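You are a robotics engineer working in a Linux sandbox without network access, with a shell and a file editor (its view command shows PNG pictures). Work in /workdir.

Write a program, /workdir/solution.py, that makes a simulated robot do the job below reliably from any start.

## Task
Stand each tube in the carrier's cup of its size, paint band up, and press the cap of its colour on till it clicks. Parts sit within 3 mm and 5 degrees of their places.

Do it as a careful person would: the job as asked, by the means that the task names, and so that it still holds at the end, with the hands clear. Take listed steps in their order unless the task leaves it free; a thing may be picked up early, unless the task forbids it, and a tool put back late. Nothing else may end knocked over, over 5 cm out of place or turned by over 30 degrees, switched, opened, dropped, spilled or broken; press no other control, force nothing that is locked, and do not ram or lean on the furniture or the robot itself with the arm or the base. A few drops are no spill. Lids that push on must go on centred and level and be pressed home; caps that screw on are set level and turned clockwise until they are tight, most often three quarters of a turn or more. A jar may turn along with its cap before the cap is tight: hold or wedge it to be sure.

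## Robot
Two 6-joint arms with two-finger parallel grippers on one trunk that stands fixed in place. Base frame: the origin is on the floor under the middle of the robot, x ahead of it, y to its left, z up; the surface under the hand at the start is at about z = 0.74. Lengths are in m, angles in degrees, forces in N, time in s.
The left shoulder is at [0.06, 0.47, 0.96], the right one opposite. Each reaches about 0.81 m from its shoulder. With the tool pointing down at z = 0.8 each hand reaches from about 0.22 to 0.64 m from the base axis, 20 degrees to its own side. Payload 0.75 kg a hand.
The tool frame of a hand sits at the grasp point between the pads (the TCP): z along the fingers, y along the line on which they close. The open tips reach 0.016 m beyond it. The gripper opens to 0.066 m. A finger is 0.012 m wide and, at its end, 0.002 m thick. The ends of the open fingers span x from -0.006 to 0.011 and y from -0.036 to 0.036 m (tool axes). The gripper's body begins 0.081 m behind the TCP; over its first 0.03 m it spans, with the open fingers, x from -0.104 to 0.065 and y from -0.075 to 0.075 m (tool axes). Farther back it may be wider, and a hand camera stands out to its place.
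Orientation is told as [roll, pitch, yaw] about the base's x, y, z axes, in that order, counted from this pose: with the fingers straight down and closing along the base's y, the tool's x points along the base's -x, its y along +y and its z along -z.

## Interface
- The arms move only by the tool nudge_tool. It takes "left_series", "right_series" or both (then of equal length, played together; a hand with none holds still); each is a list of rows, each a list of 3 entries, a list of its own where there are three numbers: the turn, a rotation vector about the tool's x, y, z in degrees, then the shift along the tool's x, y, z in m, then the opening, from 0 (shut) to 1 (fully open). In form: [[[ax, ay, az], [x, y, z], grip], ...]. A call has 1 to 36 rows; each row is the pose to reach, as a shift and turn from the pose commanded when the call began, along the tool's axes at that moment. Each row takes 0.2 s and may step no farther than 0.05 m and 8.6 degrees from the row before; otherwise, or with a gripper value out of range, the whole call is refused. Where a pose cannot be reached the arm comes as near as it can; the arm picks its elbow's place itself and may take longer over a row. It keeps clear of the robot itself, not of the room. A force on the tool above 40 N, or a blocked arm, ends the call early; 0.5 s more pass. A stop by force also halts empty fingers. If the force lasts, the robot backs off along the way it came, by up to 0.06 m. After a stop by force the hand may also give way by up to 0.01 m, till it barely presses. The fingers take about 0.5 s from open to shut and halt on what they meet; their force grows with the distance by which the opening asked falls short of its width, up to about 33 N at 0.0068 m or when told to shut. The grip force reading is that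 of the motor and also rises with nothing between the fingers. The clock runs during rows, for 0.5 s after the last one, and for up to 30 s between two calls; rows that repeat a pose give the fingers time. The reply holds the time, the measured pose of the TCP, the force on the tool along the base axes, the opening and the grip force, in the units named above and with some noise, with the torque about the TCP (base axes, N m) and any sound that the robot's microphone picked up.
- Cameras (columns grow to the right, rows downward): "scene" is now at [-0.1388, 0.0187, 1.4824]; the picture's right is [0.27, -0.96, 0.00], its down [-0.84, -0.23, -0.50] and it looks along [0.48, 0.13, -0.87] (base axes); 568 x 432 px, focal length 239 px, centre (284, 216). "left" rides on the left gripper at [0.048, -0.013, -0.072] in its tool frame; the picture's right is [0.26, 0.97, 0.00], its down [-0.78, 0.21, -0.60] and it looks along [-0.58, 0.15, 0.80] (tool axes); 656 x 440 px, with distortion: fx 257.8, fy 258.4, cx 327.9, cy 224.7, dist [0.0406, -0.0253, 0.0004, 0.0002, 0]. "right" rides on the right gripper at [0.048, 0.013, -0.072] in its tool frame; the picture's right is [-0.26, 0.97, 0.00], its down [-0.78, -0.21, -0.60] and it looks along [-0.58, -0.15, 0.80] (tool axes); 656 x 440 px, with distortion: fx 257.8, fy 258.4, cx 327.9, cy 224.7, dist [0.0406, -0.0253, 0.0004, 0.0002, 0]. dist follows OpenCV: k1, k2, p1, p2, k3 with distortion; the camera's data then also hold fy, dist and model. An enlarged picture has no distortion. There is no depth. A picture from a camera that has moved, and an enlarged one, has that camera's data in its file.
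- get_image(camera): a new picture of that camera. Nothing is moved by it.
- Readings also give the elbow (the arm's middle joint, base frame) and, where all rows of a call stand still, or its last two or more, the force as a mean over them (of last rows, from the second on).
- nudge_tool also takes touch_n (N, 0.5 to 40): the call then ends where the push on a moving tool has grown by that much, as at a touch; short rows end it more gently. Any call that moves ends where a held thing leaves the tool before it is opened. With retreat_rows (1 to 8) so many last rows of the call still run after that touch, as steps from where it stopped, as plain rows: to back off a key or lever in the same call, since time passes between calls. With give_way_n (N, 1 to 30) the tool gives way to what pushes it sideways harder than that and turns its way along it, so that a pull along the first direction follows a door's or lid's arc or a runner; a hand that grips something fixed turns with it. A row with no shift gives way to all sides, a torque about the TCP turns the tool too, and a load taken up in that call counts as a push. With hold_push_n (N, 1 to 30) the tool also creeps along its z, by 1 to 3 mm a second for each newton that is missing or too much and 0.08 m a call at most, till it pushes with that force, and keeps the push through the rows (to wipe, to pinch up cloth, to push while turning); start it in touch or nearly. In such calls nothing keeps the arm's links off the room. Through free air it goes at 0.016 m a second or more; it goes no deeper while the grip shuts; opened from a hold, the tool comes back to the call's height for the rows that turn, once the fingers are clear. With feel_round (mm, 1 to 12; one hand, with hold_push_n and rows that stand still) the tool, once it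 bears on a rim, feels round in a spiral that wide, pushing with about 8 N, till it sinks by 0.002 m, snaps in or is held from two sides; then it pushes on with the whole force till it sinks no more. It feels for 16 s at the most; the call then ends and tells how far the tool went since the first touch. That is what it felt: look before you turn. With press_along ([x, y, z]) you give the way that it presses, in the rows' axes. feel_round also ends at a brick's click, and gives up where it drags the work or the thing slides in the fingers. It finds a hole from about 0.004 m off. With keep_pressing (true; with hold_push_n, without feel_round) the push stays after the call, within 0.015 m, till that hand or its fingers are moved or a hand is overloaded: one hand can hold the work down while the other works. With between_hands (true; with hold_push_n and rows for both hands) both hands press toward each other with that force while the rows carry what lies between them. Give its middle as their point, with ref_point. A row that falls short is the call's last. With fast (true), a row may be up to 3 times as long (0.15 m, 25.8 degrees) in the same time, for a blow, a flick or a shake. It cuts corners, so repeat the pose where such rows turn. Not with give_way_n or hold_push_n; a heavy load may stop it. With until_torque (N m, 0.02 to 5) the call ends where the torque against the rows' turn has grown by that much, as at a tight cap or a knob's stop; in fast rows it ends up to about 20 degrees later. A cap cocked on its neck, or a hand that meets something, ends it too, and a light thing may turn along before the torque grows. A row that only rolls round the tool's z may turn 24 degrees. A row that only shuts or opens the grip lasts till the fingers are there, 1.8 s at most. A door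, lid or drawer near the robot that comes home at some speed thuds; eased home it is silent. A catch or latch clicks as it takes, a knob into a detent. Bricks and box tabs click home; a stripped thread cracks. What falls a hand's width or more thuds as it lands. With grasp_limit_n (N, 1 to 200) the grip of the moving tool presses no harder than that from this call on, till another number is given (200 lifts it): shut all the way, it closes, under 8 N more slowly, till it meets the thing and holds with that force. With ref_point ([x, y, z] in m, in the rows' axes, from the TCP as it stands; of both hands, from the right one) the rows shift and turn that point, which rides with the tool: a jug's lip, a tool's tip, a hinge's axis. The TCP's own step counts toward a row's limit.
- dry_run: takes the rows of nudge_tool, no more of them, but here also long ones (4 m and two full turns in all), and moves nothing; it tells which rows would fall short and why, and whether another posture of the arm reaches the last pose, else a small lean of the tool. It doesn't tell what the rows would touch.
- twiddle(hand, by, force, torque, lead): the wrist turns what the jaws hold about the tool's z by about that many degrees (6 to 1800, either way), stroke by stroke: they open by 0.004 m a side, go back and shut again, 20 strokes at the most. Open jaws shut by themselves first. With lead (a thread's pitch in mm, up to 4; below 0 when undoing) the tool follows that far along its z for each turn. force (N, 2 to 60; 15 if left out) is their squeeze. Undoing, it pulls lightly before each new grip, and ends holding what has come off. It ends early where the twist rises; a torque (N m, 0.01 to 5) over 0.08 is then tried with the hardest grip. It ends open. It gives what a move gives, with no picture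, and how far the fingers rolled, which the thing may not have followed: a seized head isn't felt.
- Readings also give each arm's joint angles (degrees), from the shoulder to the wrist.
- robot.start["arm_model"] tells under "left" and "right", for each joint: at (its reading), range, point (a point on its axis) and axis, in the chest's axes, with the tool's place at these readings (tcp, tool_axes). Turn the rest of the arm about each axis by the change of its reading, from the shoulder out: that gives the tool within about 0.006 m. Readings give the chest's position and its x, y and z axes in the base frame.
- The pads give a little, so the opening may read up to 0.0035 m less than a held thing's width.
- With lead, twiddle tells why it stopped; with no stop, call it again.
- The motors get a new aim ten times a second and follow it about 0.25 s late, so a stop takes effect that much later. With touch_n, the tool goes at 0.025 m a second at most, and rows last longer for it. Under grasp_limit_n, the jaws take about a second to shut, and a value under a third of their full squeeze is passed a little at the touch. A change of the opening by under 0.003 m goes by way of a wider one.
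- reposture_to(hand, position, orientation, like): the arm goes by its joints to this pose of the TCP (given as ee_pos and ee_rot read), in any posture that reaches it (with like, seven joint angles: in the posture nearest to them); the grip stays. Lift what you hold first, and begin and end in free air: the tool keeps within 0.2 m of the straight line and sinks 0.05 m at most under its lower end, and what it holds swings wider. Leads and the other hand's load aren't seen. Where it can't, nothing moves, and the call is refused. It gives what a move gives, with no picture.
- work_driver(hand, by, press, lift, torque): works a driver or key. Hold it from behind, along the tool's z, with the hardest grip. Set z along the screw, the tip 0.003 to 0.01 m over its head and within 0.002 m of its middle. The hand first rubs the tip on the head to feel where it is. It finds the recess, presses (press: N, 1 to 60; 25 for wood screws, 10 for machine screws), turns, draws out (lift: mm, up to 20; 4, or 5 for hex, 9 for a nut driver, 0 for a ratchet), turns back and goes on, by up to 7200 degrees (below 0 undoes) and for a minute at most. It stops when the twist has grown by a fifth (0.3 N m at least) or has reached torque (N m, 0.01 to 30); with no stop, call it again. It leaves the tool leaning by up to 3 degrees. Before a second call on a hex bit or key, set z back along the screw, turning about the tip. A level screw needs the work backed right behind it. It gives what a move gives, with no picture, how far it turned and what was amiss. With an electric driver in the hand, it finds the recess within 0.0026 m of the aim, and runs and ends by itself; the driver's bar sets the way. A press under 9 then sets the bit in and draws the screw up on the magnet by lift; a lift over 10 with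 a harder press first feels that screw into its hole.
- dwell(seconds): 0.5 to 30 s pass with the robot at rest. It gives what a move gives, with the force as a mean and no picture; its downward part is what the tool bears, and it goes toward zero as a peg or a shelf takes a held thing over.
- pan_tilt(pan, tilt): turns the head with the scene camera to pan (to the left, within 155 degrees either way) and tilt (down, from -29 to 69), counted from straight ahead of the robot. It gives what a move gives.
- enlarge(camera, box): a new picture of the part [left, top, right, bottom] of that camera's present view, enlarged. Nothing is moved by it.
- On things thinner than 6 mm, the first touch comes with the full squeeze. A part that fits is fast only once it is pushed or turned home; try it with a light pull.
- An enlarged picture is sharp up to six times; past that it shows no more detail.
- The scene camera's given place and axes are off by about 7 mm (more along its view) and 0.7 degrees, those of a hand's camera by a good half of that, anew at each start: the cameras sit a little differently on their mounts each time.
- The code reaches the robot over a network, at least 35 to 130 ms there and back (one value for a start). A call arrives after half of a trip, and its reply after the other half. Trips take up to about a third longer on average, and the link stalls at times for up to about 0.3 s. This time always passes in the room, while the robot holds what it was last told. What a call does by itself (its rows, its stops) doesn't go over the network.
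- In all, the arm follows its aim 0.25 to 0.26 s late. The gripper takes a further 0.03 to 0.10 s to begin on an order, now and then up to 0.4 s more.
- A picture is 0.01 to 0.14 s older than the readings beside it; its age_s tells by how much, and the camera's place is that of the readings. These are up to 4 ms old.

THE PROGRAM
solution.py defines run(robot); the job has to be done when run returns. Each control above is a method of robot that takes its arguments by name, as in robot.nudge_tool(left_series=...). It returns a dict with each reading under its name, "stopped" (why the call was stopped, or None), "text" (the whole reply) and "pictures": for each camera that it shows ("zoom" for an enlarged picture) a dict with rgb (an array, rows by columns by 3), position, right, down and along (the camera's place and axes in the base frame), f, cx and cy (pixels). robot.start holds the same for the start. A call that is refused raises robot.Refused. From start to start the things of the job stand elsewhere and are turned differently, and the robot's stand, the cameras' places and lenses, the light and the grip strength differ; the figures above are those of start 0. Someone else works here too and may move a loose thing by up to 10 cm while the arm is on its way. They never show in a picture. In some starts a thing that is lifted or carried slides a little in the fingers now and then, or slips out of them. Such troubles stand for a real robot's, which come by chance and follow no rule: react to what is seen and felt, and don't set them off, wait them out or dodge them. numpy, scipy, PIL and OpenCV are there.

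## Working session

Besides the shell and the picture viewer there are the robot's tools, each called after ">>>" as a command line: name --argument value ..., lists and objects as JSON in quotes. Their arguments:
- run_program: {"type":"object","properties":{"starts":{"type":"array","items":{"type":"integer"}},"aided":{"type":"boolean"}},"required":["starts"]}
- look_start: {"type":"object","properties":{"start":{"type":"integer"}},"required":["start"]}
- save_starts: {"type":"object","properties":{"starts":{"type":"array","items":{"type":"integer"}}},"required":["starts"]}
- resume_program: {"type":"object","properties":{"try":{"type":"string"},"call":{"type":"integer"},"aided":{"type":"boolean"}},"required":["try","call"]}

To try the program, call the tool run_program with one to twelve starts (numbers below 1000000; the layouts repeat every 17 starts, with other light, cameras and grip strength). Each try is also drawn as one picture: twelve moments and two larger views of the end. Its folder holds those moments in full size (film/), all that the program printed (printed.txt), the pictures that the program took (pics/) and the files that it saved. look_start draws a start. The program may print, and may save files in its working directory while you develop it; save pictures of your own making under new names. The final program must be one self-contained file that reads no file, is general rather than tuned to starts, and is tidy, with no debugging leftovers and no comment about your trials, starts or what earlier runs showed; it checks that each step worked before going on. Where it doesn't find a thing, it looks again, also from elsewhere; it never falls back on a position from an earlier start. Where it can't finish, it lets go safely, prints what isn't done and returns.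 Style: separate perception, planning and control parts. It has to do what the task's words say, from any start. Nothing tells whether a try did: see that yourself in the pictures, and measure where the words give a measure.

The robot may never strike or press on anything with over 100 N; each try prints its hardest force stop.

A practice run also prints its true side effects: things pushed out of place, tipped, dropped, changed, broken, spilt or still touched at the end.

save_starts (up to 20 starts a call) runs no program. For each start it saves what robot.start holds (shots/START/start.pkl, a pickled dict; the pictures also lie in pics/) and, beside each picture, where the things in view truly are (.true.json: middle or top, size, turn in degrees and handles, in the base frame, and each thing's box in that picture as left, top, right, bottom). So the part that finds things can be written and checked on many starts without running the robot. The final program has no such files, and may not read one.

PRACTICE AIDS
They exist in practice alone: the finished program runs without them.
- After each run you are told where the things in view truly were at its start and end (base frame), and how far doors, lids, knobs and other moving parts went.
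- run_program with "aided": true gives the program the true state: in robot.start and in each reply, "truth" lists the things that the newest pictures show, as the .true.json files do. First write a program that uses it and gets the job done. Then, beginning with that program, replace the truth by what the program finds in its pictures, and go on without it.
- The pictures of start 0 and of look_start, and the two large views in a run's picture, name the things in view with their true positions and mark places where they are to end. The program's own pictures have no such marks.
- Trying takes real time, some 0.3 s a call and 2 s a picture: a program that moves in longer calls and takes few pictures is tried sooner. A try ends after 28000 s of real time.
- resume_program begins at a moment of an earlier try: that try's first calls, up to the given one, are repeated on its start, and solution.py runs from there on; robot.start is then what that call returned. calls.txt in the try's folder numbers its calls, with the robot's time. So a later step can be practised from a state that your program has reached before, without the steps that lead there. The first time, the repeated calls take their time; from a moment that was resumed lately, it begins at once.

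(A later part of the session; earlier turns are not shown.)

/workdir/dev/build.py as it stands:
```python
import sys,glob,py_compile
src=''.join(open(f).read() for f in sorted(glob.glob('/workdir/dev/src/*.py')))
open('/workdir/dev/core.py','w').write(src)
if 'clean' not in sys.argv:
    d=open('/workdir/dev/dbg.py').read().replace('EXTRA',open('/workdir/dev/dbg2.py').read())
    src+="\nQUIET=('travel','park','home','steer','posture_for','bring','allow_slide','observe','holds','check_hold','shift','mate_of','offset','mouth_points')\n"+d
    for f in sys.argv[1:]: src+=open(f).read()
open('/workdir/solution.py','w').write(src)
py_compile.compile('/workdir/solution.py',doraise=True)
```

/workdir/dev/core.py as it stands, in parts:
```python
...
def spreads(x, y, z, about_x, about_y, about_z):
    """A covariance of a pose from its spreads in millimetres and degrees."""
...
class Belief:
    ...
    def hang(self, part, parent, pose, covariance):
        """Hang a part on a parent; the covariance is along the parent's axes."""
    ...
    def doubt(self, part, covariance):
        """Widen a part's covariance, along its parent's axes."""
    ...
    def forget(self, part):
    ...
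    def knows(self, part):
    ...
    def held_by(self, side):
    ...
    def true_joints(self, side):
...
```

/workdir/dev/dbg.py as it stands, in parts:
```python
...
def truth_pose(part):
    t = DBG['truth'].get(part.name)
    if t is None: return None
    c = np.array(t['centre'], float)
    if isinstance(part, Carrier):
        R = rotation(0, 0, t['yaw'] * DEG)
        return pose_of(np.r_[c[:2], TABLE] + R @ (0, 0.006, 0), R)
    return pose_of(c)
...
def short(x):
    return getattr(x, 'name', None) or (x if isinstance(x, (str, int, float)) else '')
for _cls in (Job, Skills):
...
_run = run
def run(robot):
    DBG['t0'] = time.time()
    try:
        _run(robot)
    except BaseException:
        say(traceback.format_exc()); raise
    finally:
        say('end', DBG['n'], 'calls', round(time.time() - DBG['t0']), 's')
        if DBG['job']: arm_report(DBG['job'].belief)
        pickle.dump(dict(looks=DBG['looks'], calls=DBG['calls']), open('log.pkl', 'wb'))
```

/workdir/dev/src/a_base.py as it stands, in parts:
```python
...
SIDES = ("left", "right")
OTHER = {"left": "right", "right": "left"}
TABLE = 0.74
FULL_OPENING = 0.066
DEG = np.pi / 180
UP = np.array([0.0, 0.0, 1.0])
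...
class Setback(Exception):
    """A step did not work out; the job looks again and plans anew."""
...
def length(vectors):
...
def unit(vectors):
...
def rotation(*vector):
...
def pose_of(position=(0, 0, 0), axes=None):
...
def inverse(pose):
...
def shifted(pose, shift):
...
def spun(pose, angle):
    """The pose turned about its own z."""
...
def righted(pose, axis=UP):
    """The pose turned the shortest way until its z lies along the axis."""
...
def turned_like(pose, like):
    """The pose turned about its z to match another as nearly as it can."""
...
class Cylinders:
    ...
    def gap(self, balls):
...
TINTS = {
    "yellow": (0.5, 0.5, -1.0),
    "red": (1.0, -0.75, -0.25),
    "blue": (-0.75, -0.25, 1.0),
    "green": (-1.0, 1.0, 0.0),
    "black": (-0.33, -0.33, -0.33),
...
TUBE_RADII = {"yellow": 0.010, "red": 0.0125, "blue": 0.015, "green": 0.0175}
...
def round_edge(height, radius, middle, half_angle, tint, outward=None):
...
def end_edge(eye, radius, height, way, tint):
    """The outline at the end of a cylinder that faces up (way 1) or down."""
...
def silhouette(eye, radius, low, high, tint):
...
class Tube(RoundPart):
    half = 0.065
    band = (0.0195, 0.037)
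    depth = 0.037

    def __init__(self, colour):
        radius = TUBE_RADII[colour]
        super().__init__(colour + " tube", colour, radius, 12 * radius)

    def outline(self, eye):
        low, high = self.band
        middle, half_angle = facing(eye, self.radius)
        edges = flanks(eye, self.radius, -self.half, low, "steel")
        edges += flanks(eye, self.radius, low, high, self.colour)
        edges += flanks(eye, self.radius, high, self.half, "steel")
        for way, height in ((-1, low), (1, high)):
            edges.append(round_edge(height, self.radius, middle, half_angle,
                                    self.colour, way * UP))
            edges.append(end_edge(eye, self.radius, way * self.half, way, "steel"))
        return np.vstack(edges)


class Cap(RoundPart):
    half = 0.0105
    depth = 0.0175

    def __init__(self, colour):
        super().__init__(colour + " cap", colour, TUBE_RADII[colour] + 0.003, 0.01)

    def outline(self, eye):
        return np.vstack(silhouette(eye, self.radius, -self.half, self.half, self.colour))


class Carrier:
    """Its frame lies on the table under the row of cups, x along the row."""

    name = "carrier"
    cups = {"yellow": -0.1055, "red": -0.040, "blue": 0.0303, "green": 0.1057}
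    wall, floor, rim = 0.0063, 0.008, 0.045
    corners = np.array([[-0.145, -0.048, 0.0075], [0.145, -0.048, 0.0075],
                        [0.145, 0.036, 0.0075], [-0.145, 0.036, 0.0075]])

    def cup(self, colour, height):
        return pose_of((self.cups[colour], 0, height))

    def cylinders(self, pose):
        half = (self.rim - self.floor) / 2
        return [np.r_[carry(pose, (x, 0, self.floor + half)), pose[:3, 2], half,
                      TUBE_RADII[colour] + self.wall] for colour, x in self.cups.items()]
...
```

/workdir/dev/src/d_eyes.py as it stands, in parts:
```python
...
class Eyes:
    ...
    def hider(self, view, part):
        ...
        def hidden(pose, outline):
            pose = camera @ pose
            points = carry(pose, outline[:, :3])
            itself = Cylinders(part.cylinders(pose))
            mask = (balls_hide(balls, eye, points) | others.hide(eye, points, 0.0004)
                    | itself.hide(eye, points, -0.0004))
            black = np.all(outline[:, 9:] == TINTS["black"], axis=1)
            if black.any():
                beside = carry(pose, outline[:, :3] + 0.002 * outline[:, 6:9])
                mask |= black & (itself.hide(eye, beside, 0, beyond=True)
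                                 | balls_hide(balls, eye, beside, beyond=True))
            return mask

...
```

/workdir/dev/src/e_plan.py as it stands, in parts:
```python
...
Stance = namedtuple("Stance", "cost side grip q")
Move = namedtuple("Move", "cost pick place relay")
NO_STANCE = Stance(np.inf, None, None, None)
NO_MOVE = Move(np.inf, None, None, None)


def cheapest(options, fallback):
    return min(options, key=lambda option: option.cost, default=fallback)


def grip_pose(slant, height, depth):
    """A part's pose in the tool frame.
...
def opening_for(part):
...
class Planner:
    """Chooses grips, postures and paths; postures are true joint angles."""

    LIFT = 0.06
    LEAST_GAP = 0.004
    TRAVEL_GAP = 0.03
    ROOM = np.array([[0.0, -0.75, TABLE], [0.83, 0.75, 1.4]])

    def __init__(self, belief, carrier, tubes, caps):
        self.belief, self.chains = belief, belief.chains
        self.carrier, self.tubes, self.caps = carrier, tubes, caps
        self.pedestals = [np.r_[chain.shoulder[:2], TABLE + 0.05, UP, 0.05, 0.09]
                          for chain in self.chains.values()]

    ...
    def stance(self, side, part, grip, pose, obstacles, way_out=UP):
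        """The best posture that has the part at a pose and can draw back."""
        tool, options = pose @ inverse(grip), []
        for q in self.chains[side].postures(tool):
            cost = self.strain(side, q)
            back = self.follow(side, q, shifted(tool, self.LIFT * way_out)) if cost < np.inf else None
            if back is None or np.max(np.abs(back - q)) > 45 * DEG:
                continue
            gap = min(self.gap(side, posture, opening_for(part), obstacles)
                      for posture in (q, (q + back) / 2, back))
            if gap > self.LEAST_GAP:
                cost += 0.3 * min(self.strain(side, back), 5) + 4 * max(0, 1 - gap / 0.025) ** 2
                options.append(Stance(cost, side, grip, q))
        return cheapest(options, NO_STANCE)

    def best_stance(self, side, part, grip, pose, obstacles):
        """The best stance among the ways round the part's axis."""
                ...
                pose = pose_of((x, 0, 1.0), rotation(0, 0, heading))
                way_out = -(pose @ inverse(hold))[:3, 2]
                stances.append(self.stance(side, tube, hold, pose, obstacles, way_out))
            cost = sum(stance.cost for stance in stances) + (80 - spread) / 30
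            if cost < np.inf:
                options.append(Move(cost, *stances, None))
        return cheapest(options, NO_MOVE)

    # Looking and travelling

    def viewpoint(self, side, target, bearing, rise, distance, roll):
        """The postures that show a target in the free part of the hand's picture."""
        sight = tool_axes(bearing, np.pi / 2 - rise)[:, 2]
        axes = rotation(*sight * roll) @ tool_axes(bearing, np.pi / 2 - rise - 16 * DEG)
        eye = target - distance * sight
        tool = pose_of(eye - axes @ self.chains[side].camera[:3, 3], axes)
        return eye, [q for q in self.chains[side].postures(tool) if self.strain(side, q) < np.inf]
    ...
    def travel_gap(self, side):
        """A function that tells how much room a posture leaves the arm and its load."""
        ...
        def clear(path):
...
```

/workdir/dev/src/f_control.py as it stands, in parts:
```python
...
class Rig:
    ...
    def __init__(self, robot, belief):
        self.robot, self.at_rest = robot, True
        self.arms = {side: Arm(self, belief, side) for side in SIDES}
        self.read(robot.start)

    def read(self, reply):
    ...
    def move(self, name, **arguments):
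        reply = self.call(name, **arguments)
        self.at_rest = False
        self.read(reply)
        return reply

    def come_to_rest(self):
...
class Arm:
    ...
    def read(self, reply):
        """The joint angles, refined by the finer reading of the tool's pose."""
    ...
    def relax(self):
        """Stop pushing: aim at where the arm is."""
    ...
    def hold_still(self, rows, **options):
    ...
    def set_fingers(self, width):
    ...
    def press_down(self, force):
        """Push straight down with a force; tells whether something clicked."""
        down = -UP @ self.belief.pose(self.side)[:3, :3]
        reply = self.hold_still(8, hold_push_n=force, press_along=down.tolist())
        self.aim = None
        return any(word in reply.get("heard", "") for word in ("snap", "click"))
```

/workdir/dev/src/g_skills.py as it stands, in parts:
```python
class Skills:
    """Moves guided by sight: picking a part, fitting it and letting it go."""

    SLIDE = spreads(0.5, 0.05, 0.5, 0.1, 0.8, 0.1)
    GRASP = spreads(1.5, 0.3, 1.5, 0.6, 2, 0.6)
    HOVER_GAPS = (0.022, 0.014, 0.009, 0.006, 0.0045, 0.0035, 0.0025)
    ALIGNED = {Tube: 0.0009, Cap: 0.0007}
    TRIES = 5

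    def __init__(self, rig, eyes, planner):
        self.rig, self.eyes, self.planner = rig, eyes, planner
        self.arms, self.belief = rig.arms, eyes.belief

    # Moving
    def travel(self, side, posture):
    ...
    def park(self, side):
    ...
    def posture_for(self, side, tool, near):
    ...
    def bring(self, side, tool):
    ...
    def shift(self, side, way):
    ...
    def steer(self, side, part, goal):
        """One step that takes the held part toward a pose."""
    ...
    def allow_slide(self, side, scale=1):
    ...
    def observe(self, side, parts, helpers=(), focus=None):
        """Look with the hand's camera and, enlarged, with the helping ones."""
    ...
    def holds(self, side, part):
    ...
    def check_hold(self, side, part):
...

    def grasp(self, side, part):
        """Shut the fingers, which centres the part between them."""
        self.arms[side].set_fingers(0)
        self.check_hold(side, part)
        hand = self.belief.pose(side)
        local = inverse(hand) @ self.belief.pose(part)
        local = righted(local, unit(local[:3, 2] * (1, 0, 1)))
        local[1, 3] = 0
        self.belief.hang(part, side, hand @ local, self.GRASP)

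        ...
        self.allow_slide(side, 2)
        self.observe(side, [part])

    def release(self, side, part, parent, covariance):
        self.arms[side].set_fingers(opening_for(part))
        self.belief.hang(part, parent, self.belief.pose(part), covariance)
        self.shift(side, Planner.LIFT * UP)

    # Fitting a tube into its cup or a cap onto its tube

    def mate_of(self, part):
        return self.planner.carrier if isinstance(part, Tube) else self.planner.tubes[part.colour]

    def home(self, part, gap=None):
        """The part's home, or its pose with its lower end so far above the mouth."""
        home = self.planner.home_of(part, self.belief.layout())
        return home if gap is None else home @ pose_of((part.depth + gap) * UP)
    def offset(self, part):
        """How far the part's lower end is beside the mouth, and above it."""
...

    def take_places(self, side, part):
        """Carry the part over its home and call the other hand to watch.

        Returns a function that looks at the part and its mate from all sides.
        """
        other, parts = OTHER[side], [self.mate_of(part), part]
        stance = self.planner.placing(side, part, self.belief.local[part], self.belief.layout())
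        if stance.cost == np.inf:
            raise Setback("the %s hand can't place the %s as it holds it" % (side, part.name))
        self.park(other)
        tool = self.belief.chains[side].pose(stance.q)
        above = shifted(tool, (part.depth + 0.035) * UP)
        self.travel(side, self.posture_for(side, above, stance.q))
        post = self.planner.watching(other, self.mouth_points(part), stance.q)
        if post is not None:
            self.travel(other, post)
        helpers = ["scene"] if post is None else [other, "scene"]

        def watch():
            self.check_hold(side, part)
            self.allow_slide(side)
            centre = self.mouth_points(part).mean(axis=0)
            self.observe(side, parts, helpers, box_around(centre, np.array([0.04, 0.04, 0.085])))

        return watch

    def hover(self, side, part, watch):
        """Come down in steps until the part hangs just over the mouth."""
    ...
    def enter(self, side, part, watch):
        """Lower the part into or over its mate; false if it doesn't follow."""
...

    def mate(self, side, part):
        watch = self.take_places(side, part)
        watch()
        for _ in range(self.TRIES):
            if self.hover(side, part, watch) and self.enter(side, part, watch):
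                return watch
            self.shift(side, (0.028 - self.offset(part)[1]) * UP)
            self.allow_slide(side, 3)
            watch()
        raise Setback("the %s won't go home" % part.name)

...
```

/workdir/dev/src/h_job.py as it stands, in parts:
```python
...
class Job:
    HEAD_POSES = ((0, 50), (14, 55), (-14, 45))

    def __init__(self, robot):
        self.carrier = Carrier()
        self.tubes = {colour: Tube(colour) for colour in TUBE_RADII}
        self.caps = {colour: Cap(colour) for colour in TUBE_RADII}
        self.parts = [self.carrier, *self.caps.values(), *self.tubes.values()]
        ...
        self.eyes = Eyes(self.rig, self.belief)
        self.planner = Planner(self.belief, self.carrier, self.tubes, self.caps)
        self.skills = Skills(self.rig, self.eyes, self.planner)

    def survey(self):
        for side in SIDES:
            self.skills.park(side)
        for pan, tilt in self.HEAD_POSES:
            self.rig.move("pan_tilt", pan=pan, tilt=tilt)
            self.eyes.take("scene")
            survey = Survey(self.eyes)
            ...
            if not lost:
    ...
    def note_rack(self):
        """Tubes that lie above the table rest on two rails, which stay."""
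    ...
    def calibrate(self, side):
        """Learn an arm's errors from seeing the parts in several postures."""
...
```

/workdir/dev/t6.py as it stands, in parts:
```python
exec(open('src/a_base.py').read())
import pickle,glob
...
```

```bash
cd /workdir/dev; python3 - <<'E'
def sub(p,*pairs):
    s=open(p).read()
    for a,b in pairs:
        assert s.count(a)==1,(p,a,s.count(a))
        s=s.replace(a,b)
    open(p,'w').write(s)
open('ed.py','w').write('''def sub(p,*pairs):
    p='/workdir/dev/'+p
    s=open(p).read()
    for a,b in pairs:
        assert s.count(a)==1,(p,a,s.count(a))
        s=s.replace(a,b)
    open(p,'w').write(s)
def between(p,a,b,new):
    p='/workdir/dev/'+p
    s=open(p).read(); assert s.count(a)==1,(a,s.count(a)); i=s.index(a); j=s.index(b,i) if b else len(s)
    open(p,'w').write(s[:i]+new+s[j:])
''')
from ed import *
sub('src/a_base.py',
("    depth = 0.037\n","    depth = 0.037\n    wall = 0.0021\n"),
("""            edges.append(end_edge(eye, self.radius, way * self.half, way, "steel"))
""","""            edges.append(end_edge(eye, self.radius, way * self.half, way, "steel"))
            if way * eye[2] - self.half > 0.3 * length(eye[:2]):
                edges.append(round_edge(way * self.half, self.radius - self.wall, 0, np.pi, "black"))
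"""),
("""    half = 0.0105
    depth = 0.0175
""","""    half = 0.0103
    depth = 0.0175
    bevel = 0.0005
"""),
("""        return np.vstack(silhouette(eye, self.radius, -self.half, self.half, self.colour))""",
"""        end = self.half - self.bevel
        return np.vstack(silhouette(eye, self.radius, -end, end, self.colour))"""),
("""[[-0.145, -0.048, 0.0075], [0.145, -0.048, 0.0075],
                        [0.145, 0.036, 0.0075], [-0.145, 0.036, 0.0075]]""",
"""[[-0.1445, -0.0468, 0.0075], [0.1445, -0.0468, 0.0075],
                        [0.1445, 0.0351, 0.0075], [-0.1445, 0.0351, 0.0075]]"""))
sub('src/d_eyes.py',
("""            black = np.all(outline[:, 9:] == TINTS["black"], axis=1)
            if black.any():
""","""            if isinstance(part, Carrier):
                black = np.all(outline[:, 9:] == TINTS["black"], axis=1)
"""))
sub('src/e_plan.py',
("""Move = namedtuple("Move", "cost pick place relay")
NO_STANCE = Stance(np.inf, None, None, None)
NO_MOVE = Move(np.inf, None, None, None)


def cheapest(options, fallback):
    return min(options, key=lambda option: option.cost, default=fallback)
""","""

def cheapest(options):
    return min(options, key=lambda option: option.cost, default=Stance(np.inf, None, None, None))


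def dearer(stance, extra):
    return stance._replace(cost=stance.cost + extra)
"""))
between('src/e_plan.py',"        return cheapest(options, NO_STANCE)\n\n    def best_stance","    # Looking and travelling",'''        return cheapest(options)

    def best_stance(self, side, part, grip, pose, obstacles):
        """The best stance among the ways round the part's axis."""
        if abs(pose[2, 2]) > 0.7:
            spins = [(0, angle) for angle in np.arange(0, 360, 10) * DEG]
        else:
            down = np.arctan2(-pose[2, 1], -pose[2, 0])
            spins = [(abs(roll) / 10, down + roll * DEG) for roll in (0, -10, 10, -20, 20)]
        return cheapest(dearer(self.stance(side, part, grip, spun(pose, angle), obstacles), extra)
                        for extra, angle in spins)

    # Moving a part

    def grips(self, part, pose=pose_of(UP), height=0.017):
        """The grips worth trying for a part that lies at a pose, with their costs."""
        if isinstance(part, Cap):
            return [(abs(slant - 30) / 30, grip_pose(slant * DEG, 0.002, 0.009))
                    for slant in (0, 15, 30, 40, 48, 55)]
        depth = max(0.002, TABLE + 0.02 - pose[2, 3])
        return [(abs(slant - 72) / 15, grip_pose(slant * DEG, height, depth))
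                for slant in (65, 72, 80, 90)]

    def home_of(self, part, layout):
        """The pose in which a part is to end."""
        carrier = self.carrier
        if isinstance(part, Tube):
            return layout[carrier] @ carrier.cup(part.colour, carrier.floor + part.half)
        tube = self.tubes[part.colour]
        return layout[tube] @ pose_of((tube.half - part.depth + part.half) * UP)

    def placing(self, side, part, grip, layout):
        without = (part, self.tubes[part.colour])
        return self.best_stance(side, part, grip, self.home_of(part, layout),
                                self.obstacles(layout, without))

    def best_placing(self, part, layout, sides=SIDES, **grip_options):
        return cheapest(dearer(self.placing(side, part, grip, layout), extra) for side in sides
                        for extra, grip in self.grips(part, **grip_options))

    def picking(self, part, layout, onward, **grip_options):
        """The best stance for picking a part, given what each grip costs later on."""
        obstacles, options = self.obstacles(layout, (part,)), []
        for side in SIDES:
            for extra, grip in self.grips(part, layout[part], **grip_options):
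                stance = self.best_stance(side, part, grip, layout[part], obstacles)
                if stance.cost < np.inf:
                    options.append(dearer(stance, extra + onward(side, grip).cost))
        return cheapest(options)

    def direct_picking(self, part, layout):
        return self.picking(part, layout, lambda side, grip: self.placing(side, part, grip, layout))

    def best_picking(self, part, layout):
        direct = self.direct_picking(part, layout)
        if direct.cost < self.EASY:
            return direct
        return cheapest([direct, self.picking(part, layout, self.passing_on(part, layout),
                                              height=-0.014)])

    def passing_on(self, part, layout):
        """A function from a hand and its grip to the stance that passes the part on.

        A tube goes to the other hand, which grips it higher up; a cap goes to
        a place on the table from which it can be taken as it needs to be.
        """
        def to_other_hand(side, grip):
            height = inverse(grip)[2, 3] + 0.031
            place = self.best_placing(part, layout, [OTHER[side]], height=height)
            return dearer(place, self.DETOUR if height < part.half - 0.01 else np.inf)

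        def to_table(side, grip):
            return cheapest(dearer(self.best_stance(side, part, grip, rest, obstacles),
                                   self.DETOUR + cost) for cost, rest in rests)

        if isinstance(part, Tube):
            return to_other_hand
        obstacles, rests = self.obstacles(layout, (part,)), self.rests(part, layout)
        return to_table

    def rests(self, cap, layout):
        """Roomy places on the table, with the cost of fitting the cap from there."""
        obstacles, rests = self.obstacles(layout, (cap,)), []
        spots = [np.array([x, y, TABLE + cap.half]) for x in np.arange(0.28, 0.61, 0.08)
                 for y in np.arange(-0.32, 0.33, 0.08)]
        gaps = [obstacles.gap(np.r_[spot, 0][None]) for spot in spots]
        for i in np.argsort([0.3 * abs(spot[1]) - min(gap, 0.1) for spot, gap in zip(spots, gaps)]):
            if gaps[i] > 0.06 and len(rests) < 5:
                cost = self.direct_picking(cap, {**layout, cap: pose_of(spots[i])}).cost
                rests += [(cost, pose_of(spots[i]))] * (cost < np.inf)
        return rests

    def order(self, colours):
        """The order in which finished tubes are least in the way of the rest."""
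        layout, costs = self.belief.layout(), {}

        def cost_of(colour, done):
            """Only the next cups on either side matter."""
            row = list(self.carrier.cups)
            done = frozenset(name for name in done if abs(row.index(name) - row.index(colour)) == 1)
            if (colour, done) not in costs:
                later = dict(layout)
                for name in done | {colour}:
                    later[self.tubes[name]] = self.home_of(self.tubes[name], later)
                    later[self.caps[name]] = self.home_of(self.caps[name], later)
                costs[colour, done] = sum(min(self.best_placing(part, later).cost, 100)
                                          for part in (self.tubes[colour], self.caps[colour]))
            return costs[colour, done]

        return min(itertools.permutations(colours), key=lambda order: sum(
            cost_of(colour, order[:i]) for i, colour in enumerate(order)))

    def meeting(self, tube, giver, grip):
        """Stances for the giving and the taking hand, with the tube upright."""
        obstacles, options = self.obstacles(self.belief.layout()), []
        for x, turn, spread in itertools.product((0.36, 0.44), (-20, 0, 20), (50, 65, 80)):
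            stances = []
            for side, hold in ((giver, self.belief.local[tube]), (OTHER[giver], grip)):
                heading = rotation(0, 0, (turn - self.chains[side].sign * spread) * DEG)
                fingers = inverse(hold)[:3, 2]
                pose = spun(pose_of((x, 0, 1.0), heading), -np.arctan2(fingers[1], fingers[0]))
                way_out = -pose[:3, :3] @ fingers
                stances.append(self.stance(side, tube, hold, pose, obstacles, way_out))
            options.append((sum(stance.cost for stance in stances) + (80 - spread) / 30, stances))
        cost, stances = min(options, key=lambda option: option[0])
        if cost == np.inf:
            raise Setback("the hands can't meet to pass the %s" % tube.name)
        return stances

''')
sub('src/e_plan.py',("    LIFT = 0.06\n","    LIFT = 0.06\n    EASY, DETOUR = 8, 5\n"))
sub('src/f_control.py',
("self.robot, self.at_rest = robot, True","self.robot, self.at_rest, self.clicks = robot, True, 0"),
("""        self.at_rest = False
        self.read(reply)
""","""        self.at_rest = False
        self.clicks += any(word in str(reply.get("heard")) for word in ("snap", "click"))
        self.read(reply)
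"""),
('''        """Push straight down with a force; tells whether something clicked."""
        down = -UP @ self.belief.pose(self.side)[:3, :3]
        reply = self.hold_still(8, hold_push_n=force, press_along=down.tolist())
        self.aim = None
        return any(word in reply.get("heard", "") for word in ("snap", "click"))
''','''        down = -UP @ self.belief.pose(self.side)[:3, :3]
        self.hold_still(8, hold_push_n=force, press_along=down.tolist())
        self.aim = None
'''))
between('src/g_skills.py',"    def grasp(self, side, part):","    # Fitting a tube into",'''    def grasp(self, part, stance, way_out):
        """Come in against the way out, looking as the hand nears, and shut."""
        side, hand = stance.side, self.belief.chains[stance.side].pose(stance.q)

        def tool(distance):
            pose = turned_like(self.belief.pose(part), hand @ stance.grip)
            return shifted(pose @ inverse(stance.grip), distance * way_out)

        self.arms[side].set_fingers(opening_for(part))
        self.travel(side, self.posture_for(side, tool(Planner.LIFT), stance.q))
        for distance in (0.038, 0.014, 0):
            self.observe(side, [part])
            self.bring(side, tool(distance))
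        self.arms[side].set_fingers(0)
        self.check_hold(side, part)

    def take_hold(self, side, part):
        """Note that a part now rides in a hand, centred between its fingers."""
        hand = self.belief.pose(side)
        local = inverse(hand) @ self.belief.pose(part)
        local = righted(local, unit(local[:3, 2] * (1, 0, 1)))
        local[1, 3] = 0
        self.belief.hang(part, side, hand @ local, self.GRASP)

    def pick(self, part, stance):
        side = stance.side
        self.park(OTHER[side])
        self.grasp(part, stance, UP)
        self.take_hold(side, part)
        self.shift(side, Planner.LIFT * UP)
        self.check_hold(side, part)
        self.allow_slide(side, 2)
        self.observe(side, [part])

    def hand_over(self, giver, tube, grip):
        taker = OTHER[giver]
        giving, taking = self.planner.meeting(tube, giver, grip)
        self.park(taker)
        self.travel(giver, giving.q)
        self.check_hold(giver, tube)
        self.observe(giver, [tube])
        self.grasp(tube, taking, -self.belief.chains[taker].pose(taking.q)[:3, 2])
        self.take_hold(taker, tube)
        self.arms[giver].set_fingers(opening_for(tube))
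        self.shift(giver, -Planner.LIFT * self.belief.pose(giver)[:3, 2])
        self.allow_slide(taker, 2)
        self.observe(taker, [tube])

    def set_down(self, cap, stance):
        side = stance.side
        tool = self.belief.chains[side].pose(stance.q)
        rest = tool @ stance.grip
        self.park(OTHER[side])
        self.travel(side, self.posture_for(side, shifted(tool, Planner.LIFT * UP), stance.q))
        for height in (0.03, 0.008, 0.001):
            self.observe(side, [cap])
            self.steer(side, cap, shifted(rest, height * UP))
        self.let_go(side, cap, None, rest, spreads(3, 3, 0.3, 0.3, 0.3, 0))

    def let_go(self, side, part, parent, pose, covariance):
        self.arms[side].set_fingers(opening_for(part))
        self.belief.hang(part, parent, pose, covariance)
        self.shift(side, Planner.LIFT * UP)

    def back_off(self, side):
        """After a setback: stop pushing, see what the hand holds and draw it clear."""
        arm, held = self.arms[side], self.belief.held_by(side)
        if arm.aim is None:
            arm.relax()
        if held and not self.holds(side, held):
            self.belief.forget(held)
        if not self.belief.held_by(side) and arm.opening == 0:
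            arm.set_fingers(min(arm.width + 0.02, FULL_OPENING))
        if self.planner.travel_gap(side)(self.belief.true_joints(side)) < 0.015:
            level = self.belief.pose(side)[2, 3] > TABLE + 0.2
            self.shift(side, Planner.LIFT * (-self.belief.pose(side)[:3, 2] if level else UP))

''')
between('src/g_skills.py',"    def take_places(self, side, part):","        post = self.planner.watching",'''    def take_places(self, part, stance):
        """Carry the part over its home and call the other hand to watch.

        Returns a function that looks at the part and its mate from all sides.
        """
        side, other = stance.side, OTHER[stance.side]
        parts = [self.mate_of(part), part]
        self.park(other)
        tool = self.belief.chains[side].pose(stance.q)
        above = shifted(tool, (part.depth + 0.035) * UP)
        self.travel(side, self.posture_for(side, above, stance.q))
''')
between('src/g_skills.py',"    def mate(self, side, part):",None,'''    def mate(self, part, stance):
        side, watch = stance.side, self.take_places(part, stance)
        watch()
        for _ in range(self.TRIES):
            if self.hover(side, part, watch) and self.enter(side, part, watch):
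                return
            self.shift(side, (0.028 - self.offset(part)[1]) * UP)
            self.allow_slide(side, 3)
            watch()
        raise Setback("the %s won't go home" % part.name)

    def stand(self, tube, stance):
        self.mate(tube, stance)
        self.let_go(stance.side, tube, self.planner.carrier, self.home(tube), self.PLAY)

    def press_on(self, cap, stance):
        """Seat a cap and press it; tells whether it clicked."""
        arm, tube, clicks = self.arms[stance.side], self.mate_of(cap), self.rig.clicks
        self.mate(cap, stance)
        for force in (12, 16, 20):
            if self.rig.clicks == clicks:
                arm.press_down(force)
        arm.relax()
        self.belief.doubt(tube, self.PLAY)
        self.let_go(stance.side, cap, tube, self.home(cap), spreads(0.2, 0.2, 0.7, 0.5, 0.5, 0))
        return self.rig.clicks > clicks
''')
sub('src/g_skills.py',("    HOVER_GAPS =","    PLAY = spreads(0.5, 0.5, 0.3, 0.7, 0.7, 0)\n    HOVER_GAPS ="))
between('src/h_job.py',"def run(robot):",None,'''    def done(self, part):
        if isinstance(part, Tube):
            return self.belief.parent.get(part) is self.carrier
        return self.belief.parent.get(part) is self.tubes[part.colour]

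    def next_part(self):
        """What is in a hand comes first, then each tube and its cap in turn."""
        for side in SIDES:
            if self.belief.held_by(side):
                return self.belief.held_by(side)
        for colour in self.order:
            for part in (self.tubes[colour], self.caps[colour]):
                if not self.done(part):
                    if self.belief.knows(part):
                        return part
                    break
        return None

    def advance(self, part):
        """Take a part one step nearer to its home."""
        planner, skills, layout = self.planner, self.skills, self.belief.layout()
        side, grip = self.belief.parent[part], self.belief.local[part]
        if side not in SIDES:
            stance = planner.best_picking(part, layout)
            if stance.cost == np.inf:
                raise Setback("no hand can take the %s to its place" % part.name)
            return skills.pick(part, stance)
        stance = planner.placing(side, part, grip, layout)
        if stance.cost > planner.EASY:
            detour = planner.passing_on(part, layout)(side, grip)
            if detour.cost < stance.cost:
                if isinstance(part, Tube):
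                    return skills.hand_over(side, part, detour.grip)
                return skills.set_down(part, detour)
        if stance.cost == np.inf:
            raise Setback("the %s hand can't place the %s as it holds it" % (side, part.name))
        if isinstance(part, Tube):
            return skills.stand(part, stance)
        self.clicked[part] = skills.press_on(part, stance)

    def recover(self):
        for side in SIDES:
            self.skills.back_off(side)
        self.survey()

    def work(self):
        self.survey()
        self.note_rack()
        for side in SIDES:
            self.calibrate(side)
        self.order = self.planner.order(list(TUBE_RADII))
        for _ in range(self.MOST_STEPS):
            try:
                part = self.next_part()
                if part is None:
                    self.survey()
                    if self.next_part() is None:
                        break
                else:
                    self.advance(part)
            except Setback as setback:
                self.note(setback)
                self.recover()
        print(self.clicked.values())

    def note(self, setback):
        print("Setback:", setback)


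def run(robot):
    Job(robot).work()
''')
sub('src/h_job.py',("        self.skills.park(side)\n\n\n    def done","        self.skills.park(side)\n\n    def done"),
("(-14, 45))\n","(-14, 45))\n    MOST_STEPS = 30\n"),("self.tubes, self.caps)\n        self.skills","self.tubes, self.caps)\n        self.clicked = {}\n        self.skills"))
sub('dbg.py',("(str, int, float))","(str, int, float, Exception))"))
sub('build.py',("'mouth_points'","'mouth_points','done','next_part','take_hold'"))
E
python3 build.py
```

```text
(no output)
```

>>> run_program --starts '[0]' --aided true

```text
start 0: the program ran to its end; ended at 701 s after 804 calls; force stops 0; side effects: none; picture: runs/015_start0/film.png
truly, at the start (base frame, m): tube carrier middle [0.391, 0.06, 0.763], turned -93.0 degrees; yellow banded tube middle [0.34, 0.392, 0.766], turned -90.0 degrees; red banded tube middle [0.34, 0.264, 0.77], turned -90.0 degrees; blue banded tube middle [0.34, 0.456, 0.773], turned -90.0 degrees; green banded tube middle [0.34, 0.328, 0.777], turned -90.0 degrees; end cap middle [0.335, -0.129, 0.75], turned 92.0 degrees; end cap middle [0.383, -0.328, 0.75], turned 136.0 degrees; end cap middle [0.283, -0.054, 0.75], turned -11.0 degrees; end cap middle [0.533, -0.067, 0.75], turned 142.0 degrees
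truly, at the end (base frame, m): tube carrier middle [0.391, 0.061, 0.763], turned -93.0 degrees; yellow banded tube middle [0.402, 0.166, 0.813], turned 55.0 degrees; red banded tube middle [0.399, 0.1, 0.813], turned -133.0 degrees; blue banded tube middle [0.395, 0.03, 0.813], turned -72.0 degrees; green banded tube middle [0.392, -0.045, 0.813], turned -92.0 degrees; end cap middle [0.402, 0.166, 0.871], turned 99.0 degrees; end cap middle [0.399, 0.1, 0.871], turned 23.0 degrees; end cap middle [0.395, 0.03, 0.871], turned 126.0 degrees; end cap middle [0.392, -0.045, 0.871], turned 158.0 degrees
dict_values([True, True, True, True])
```

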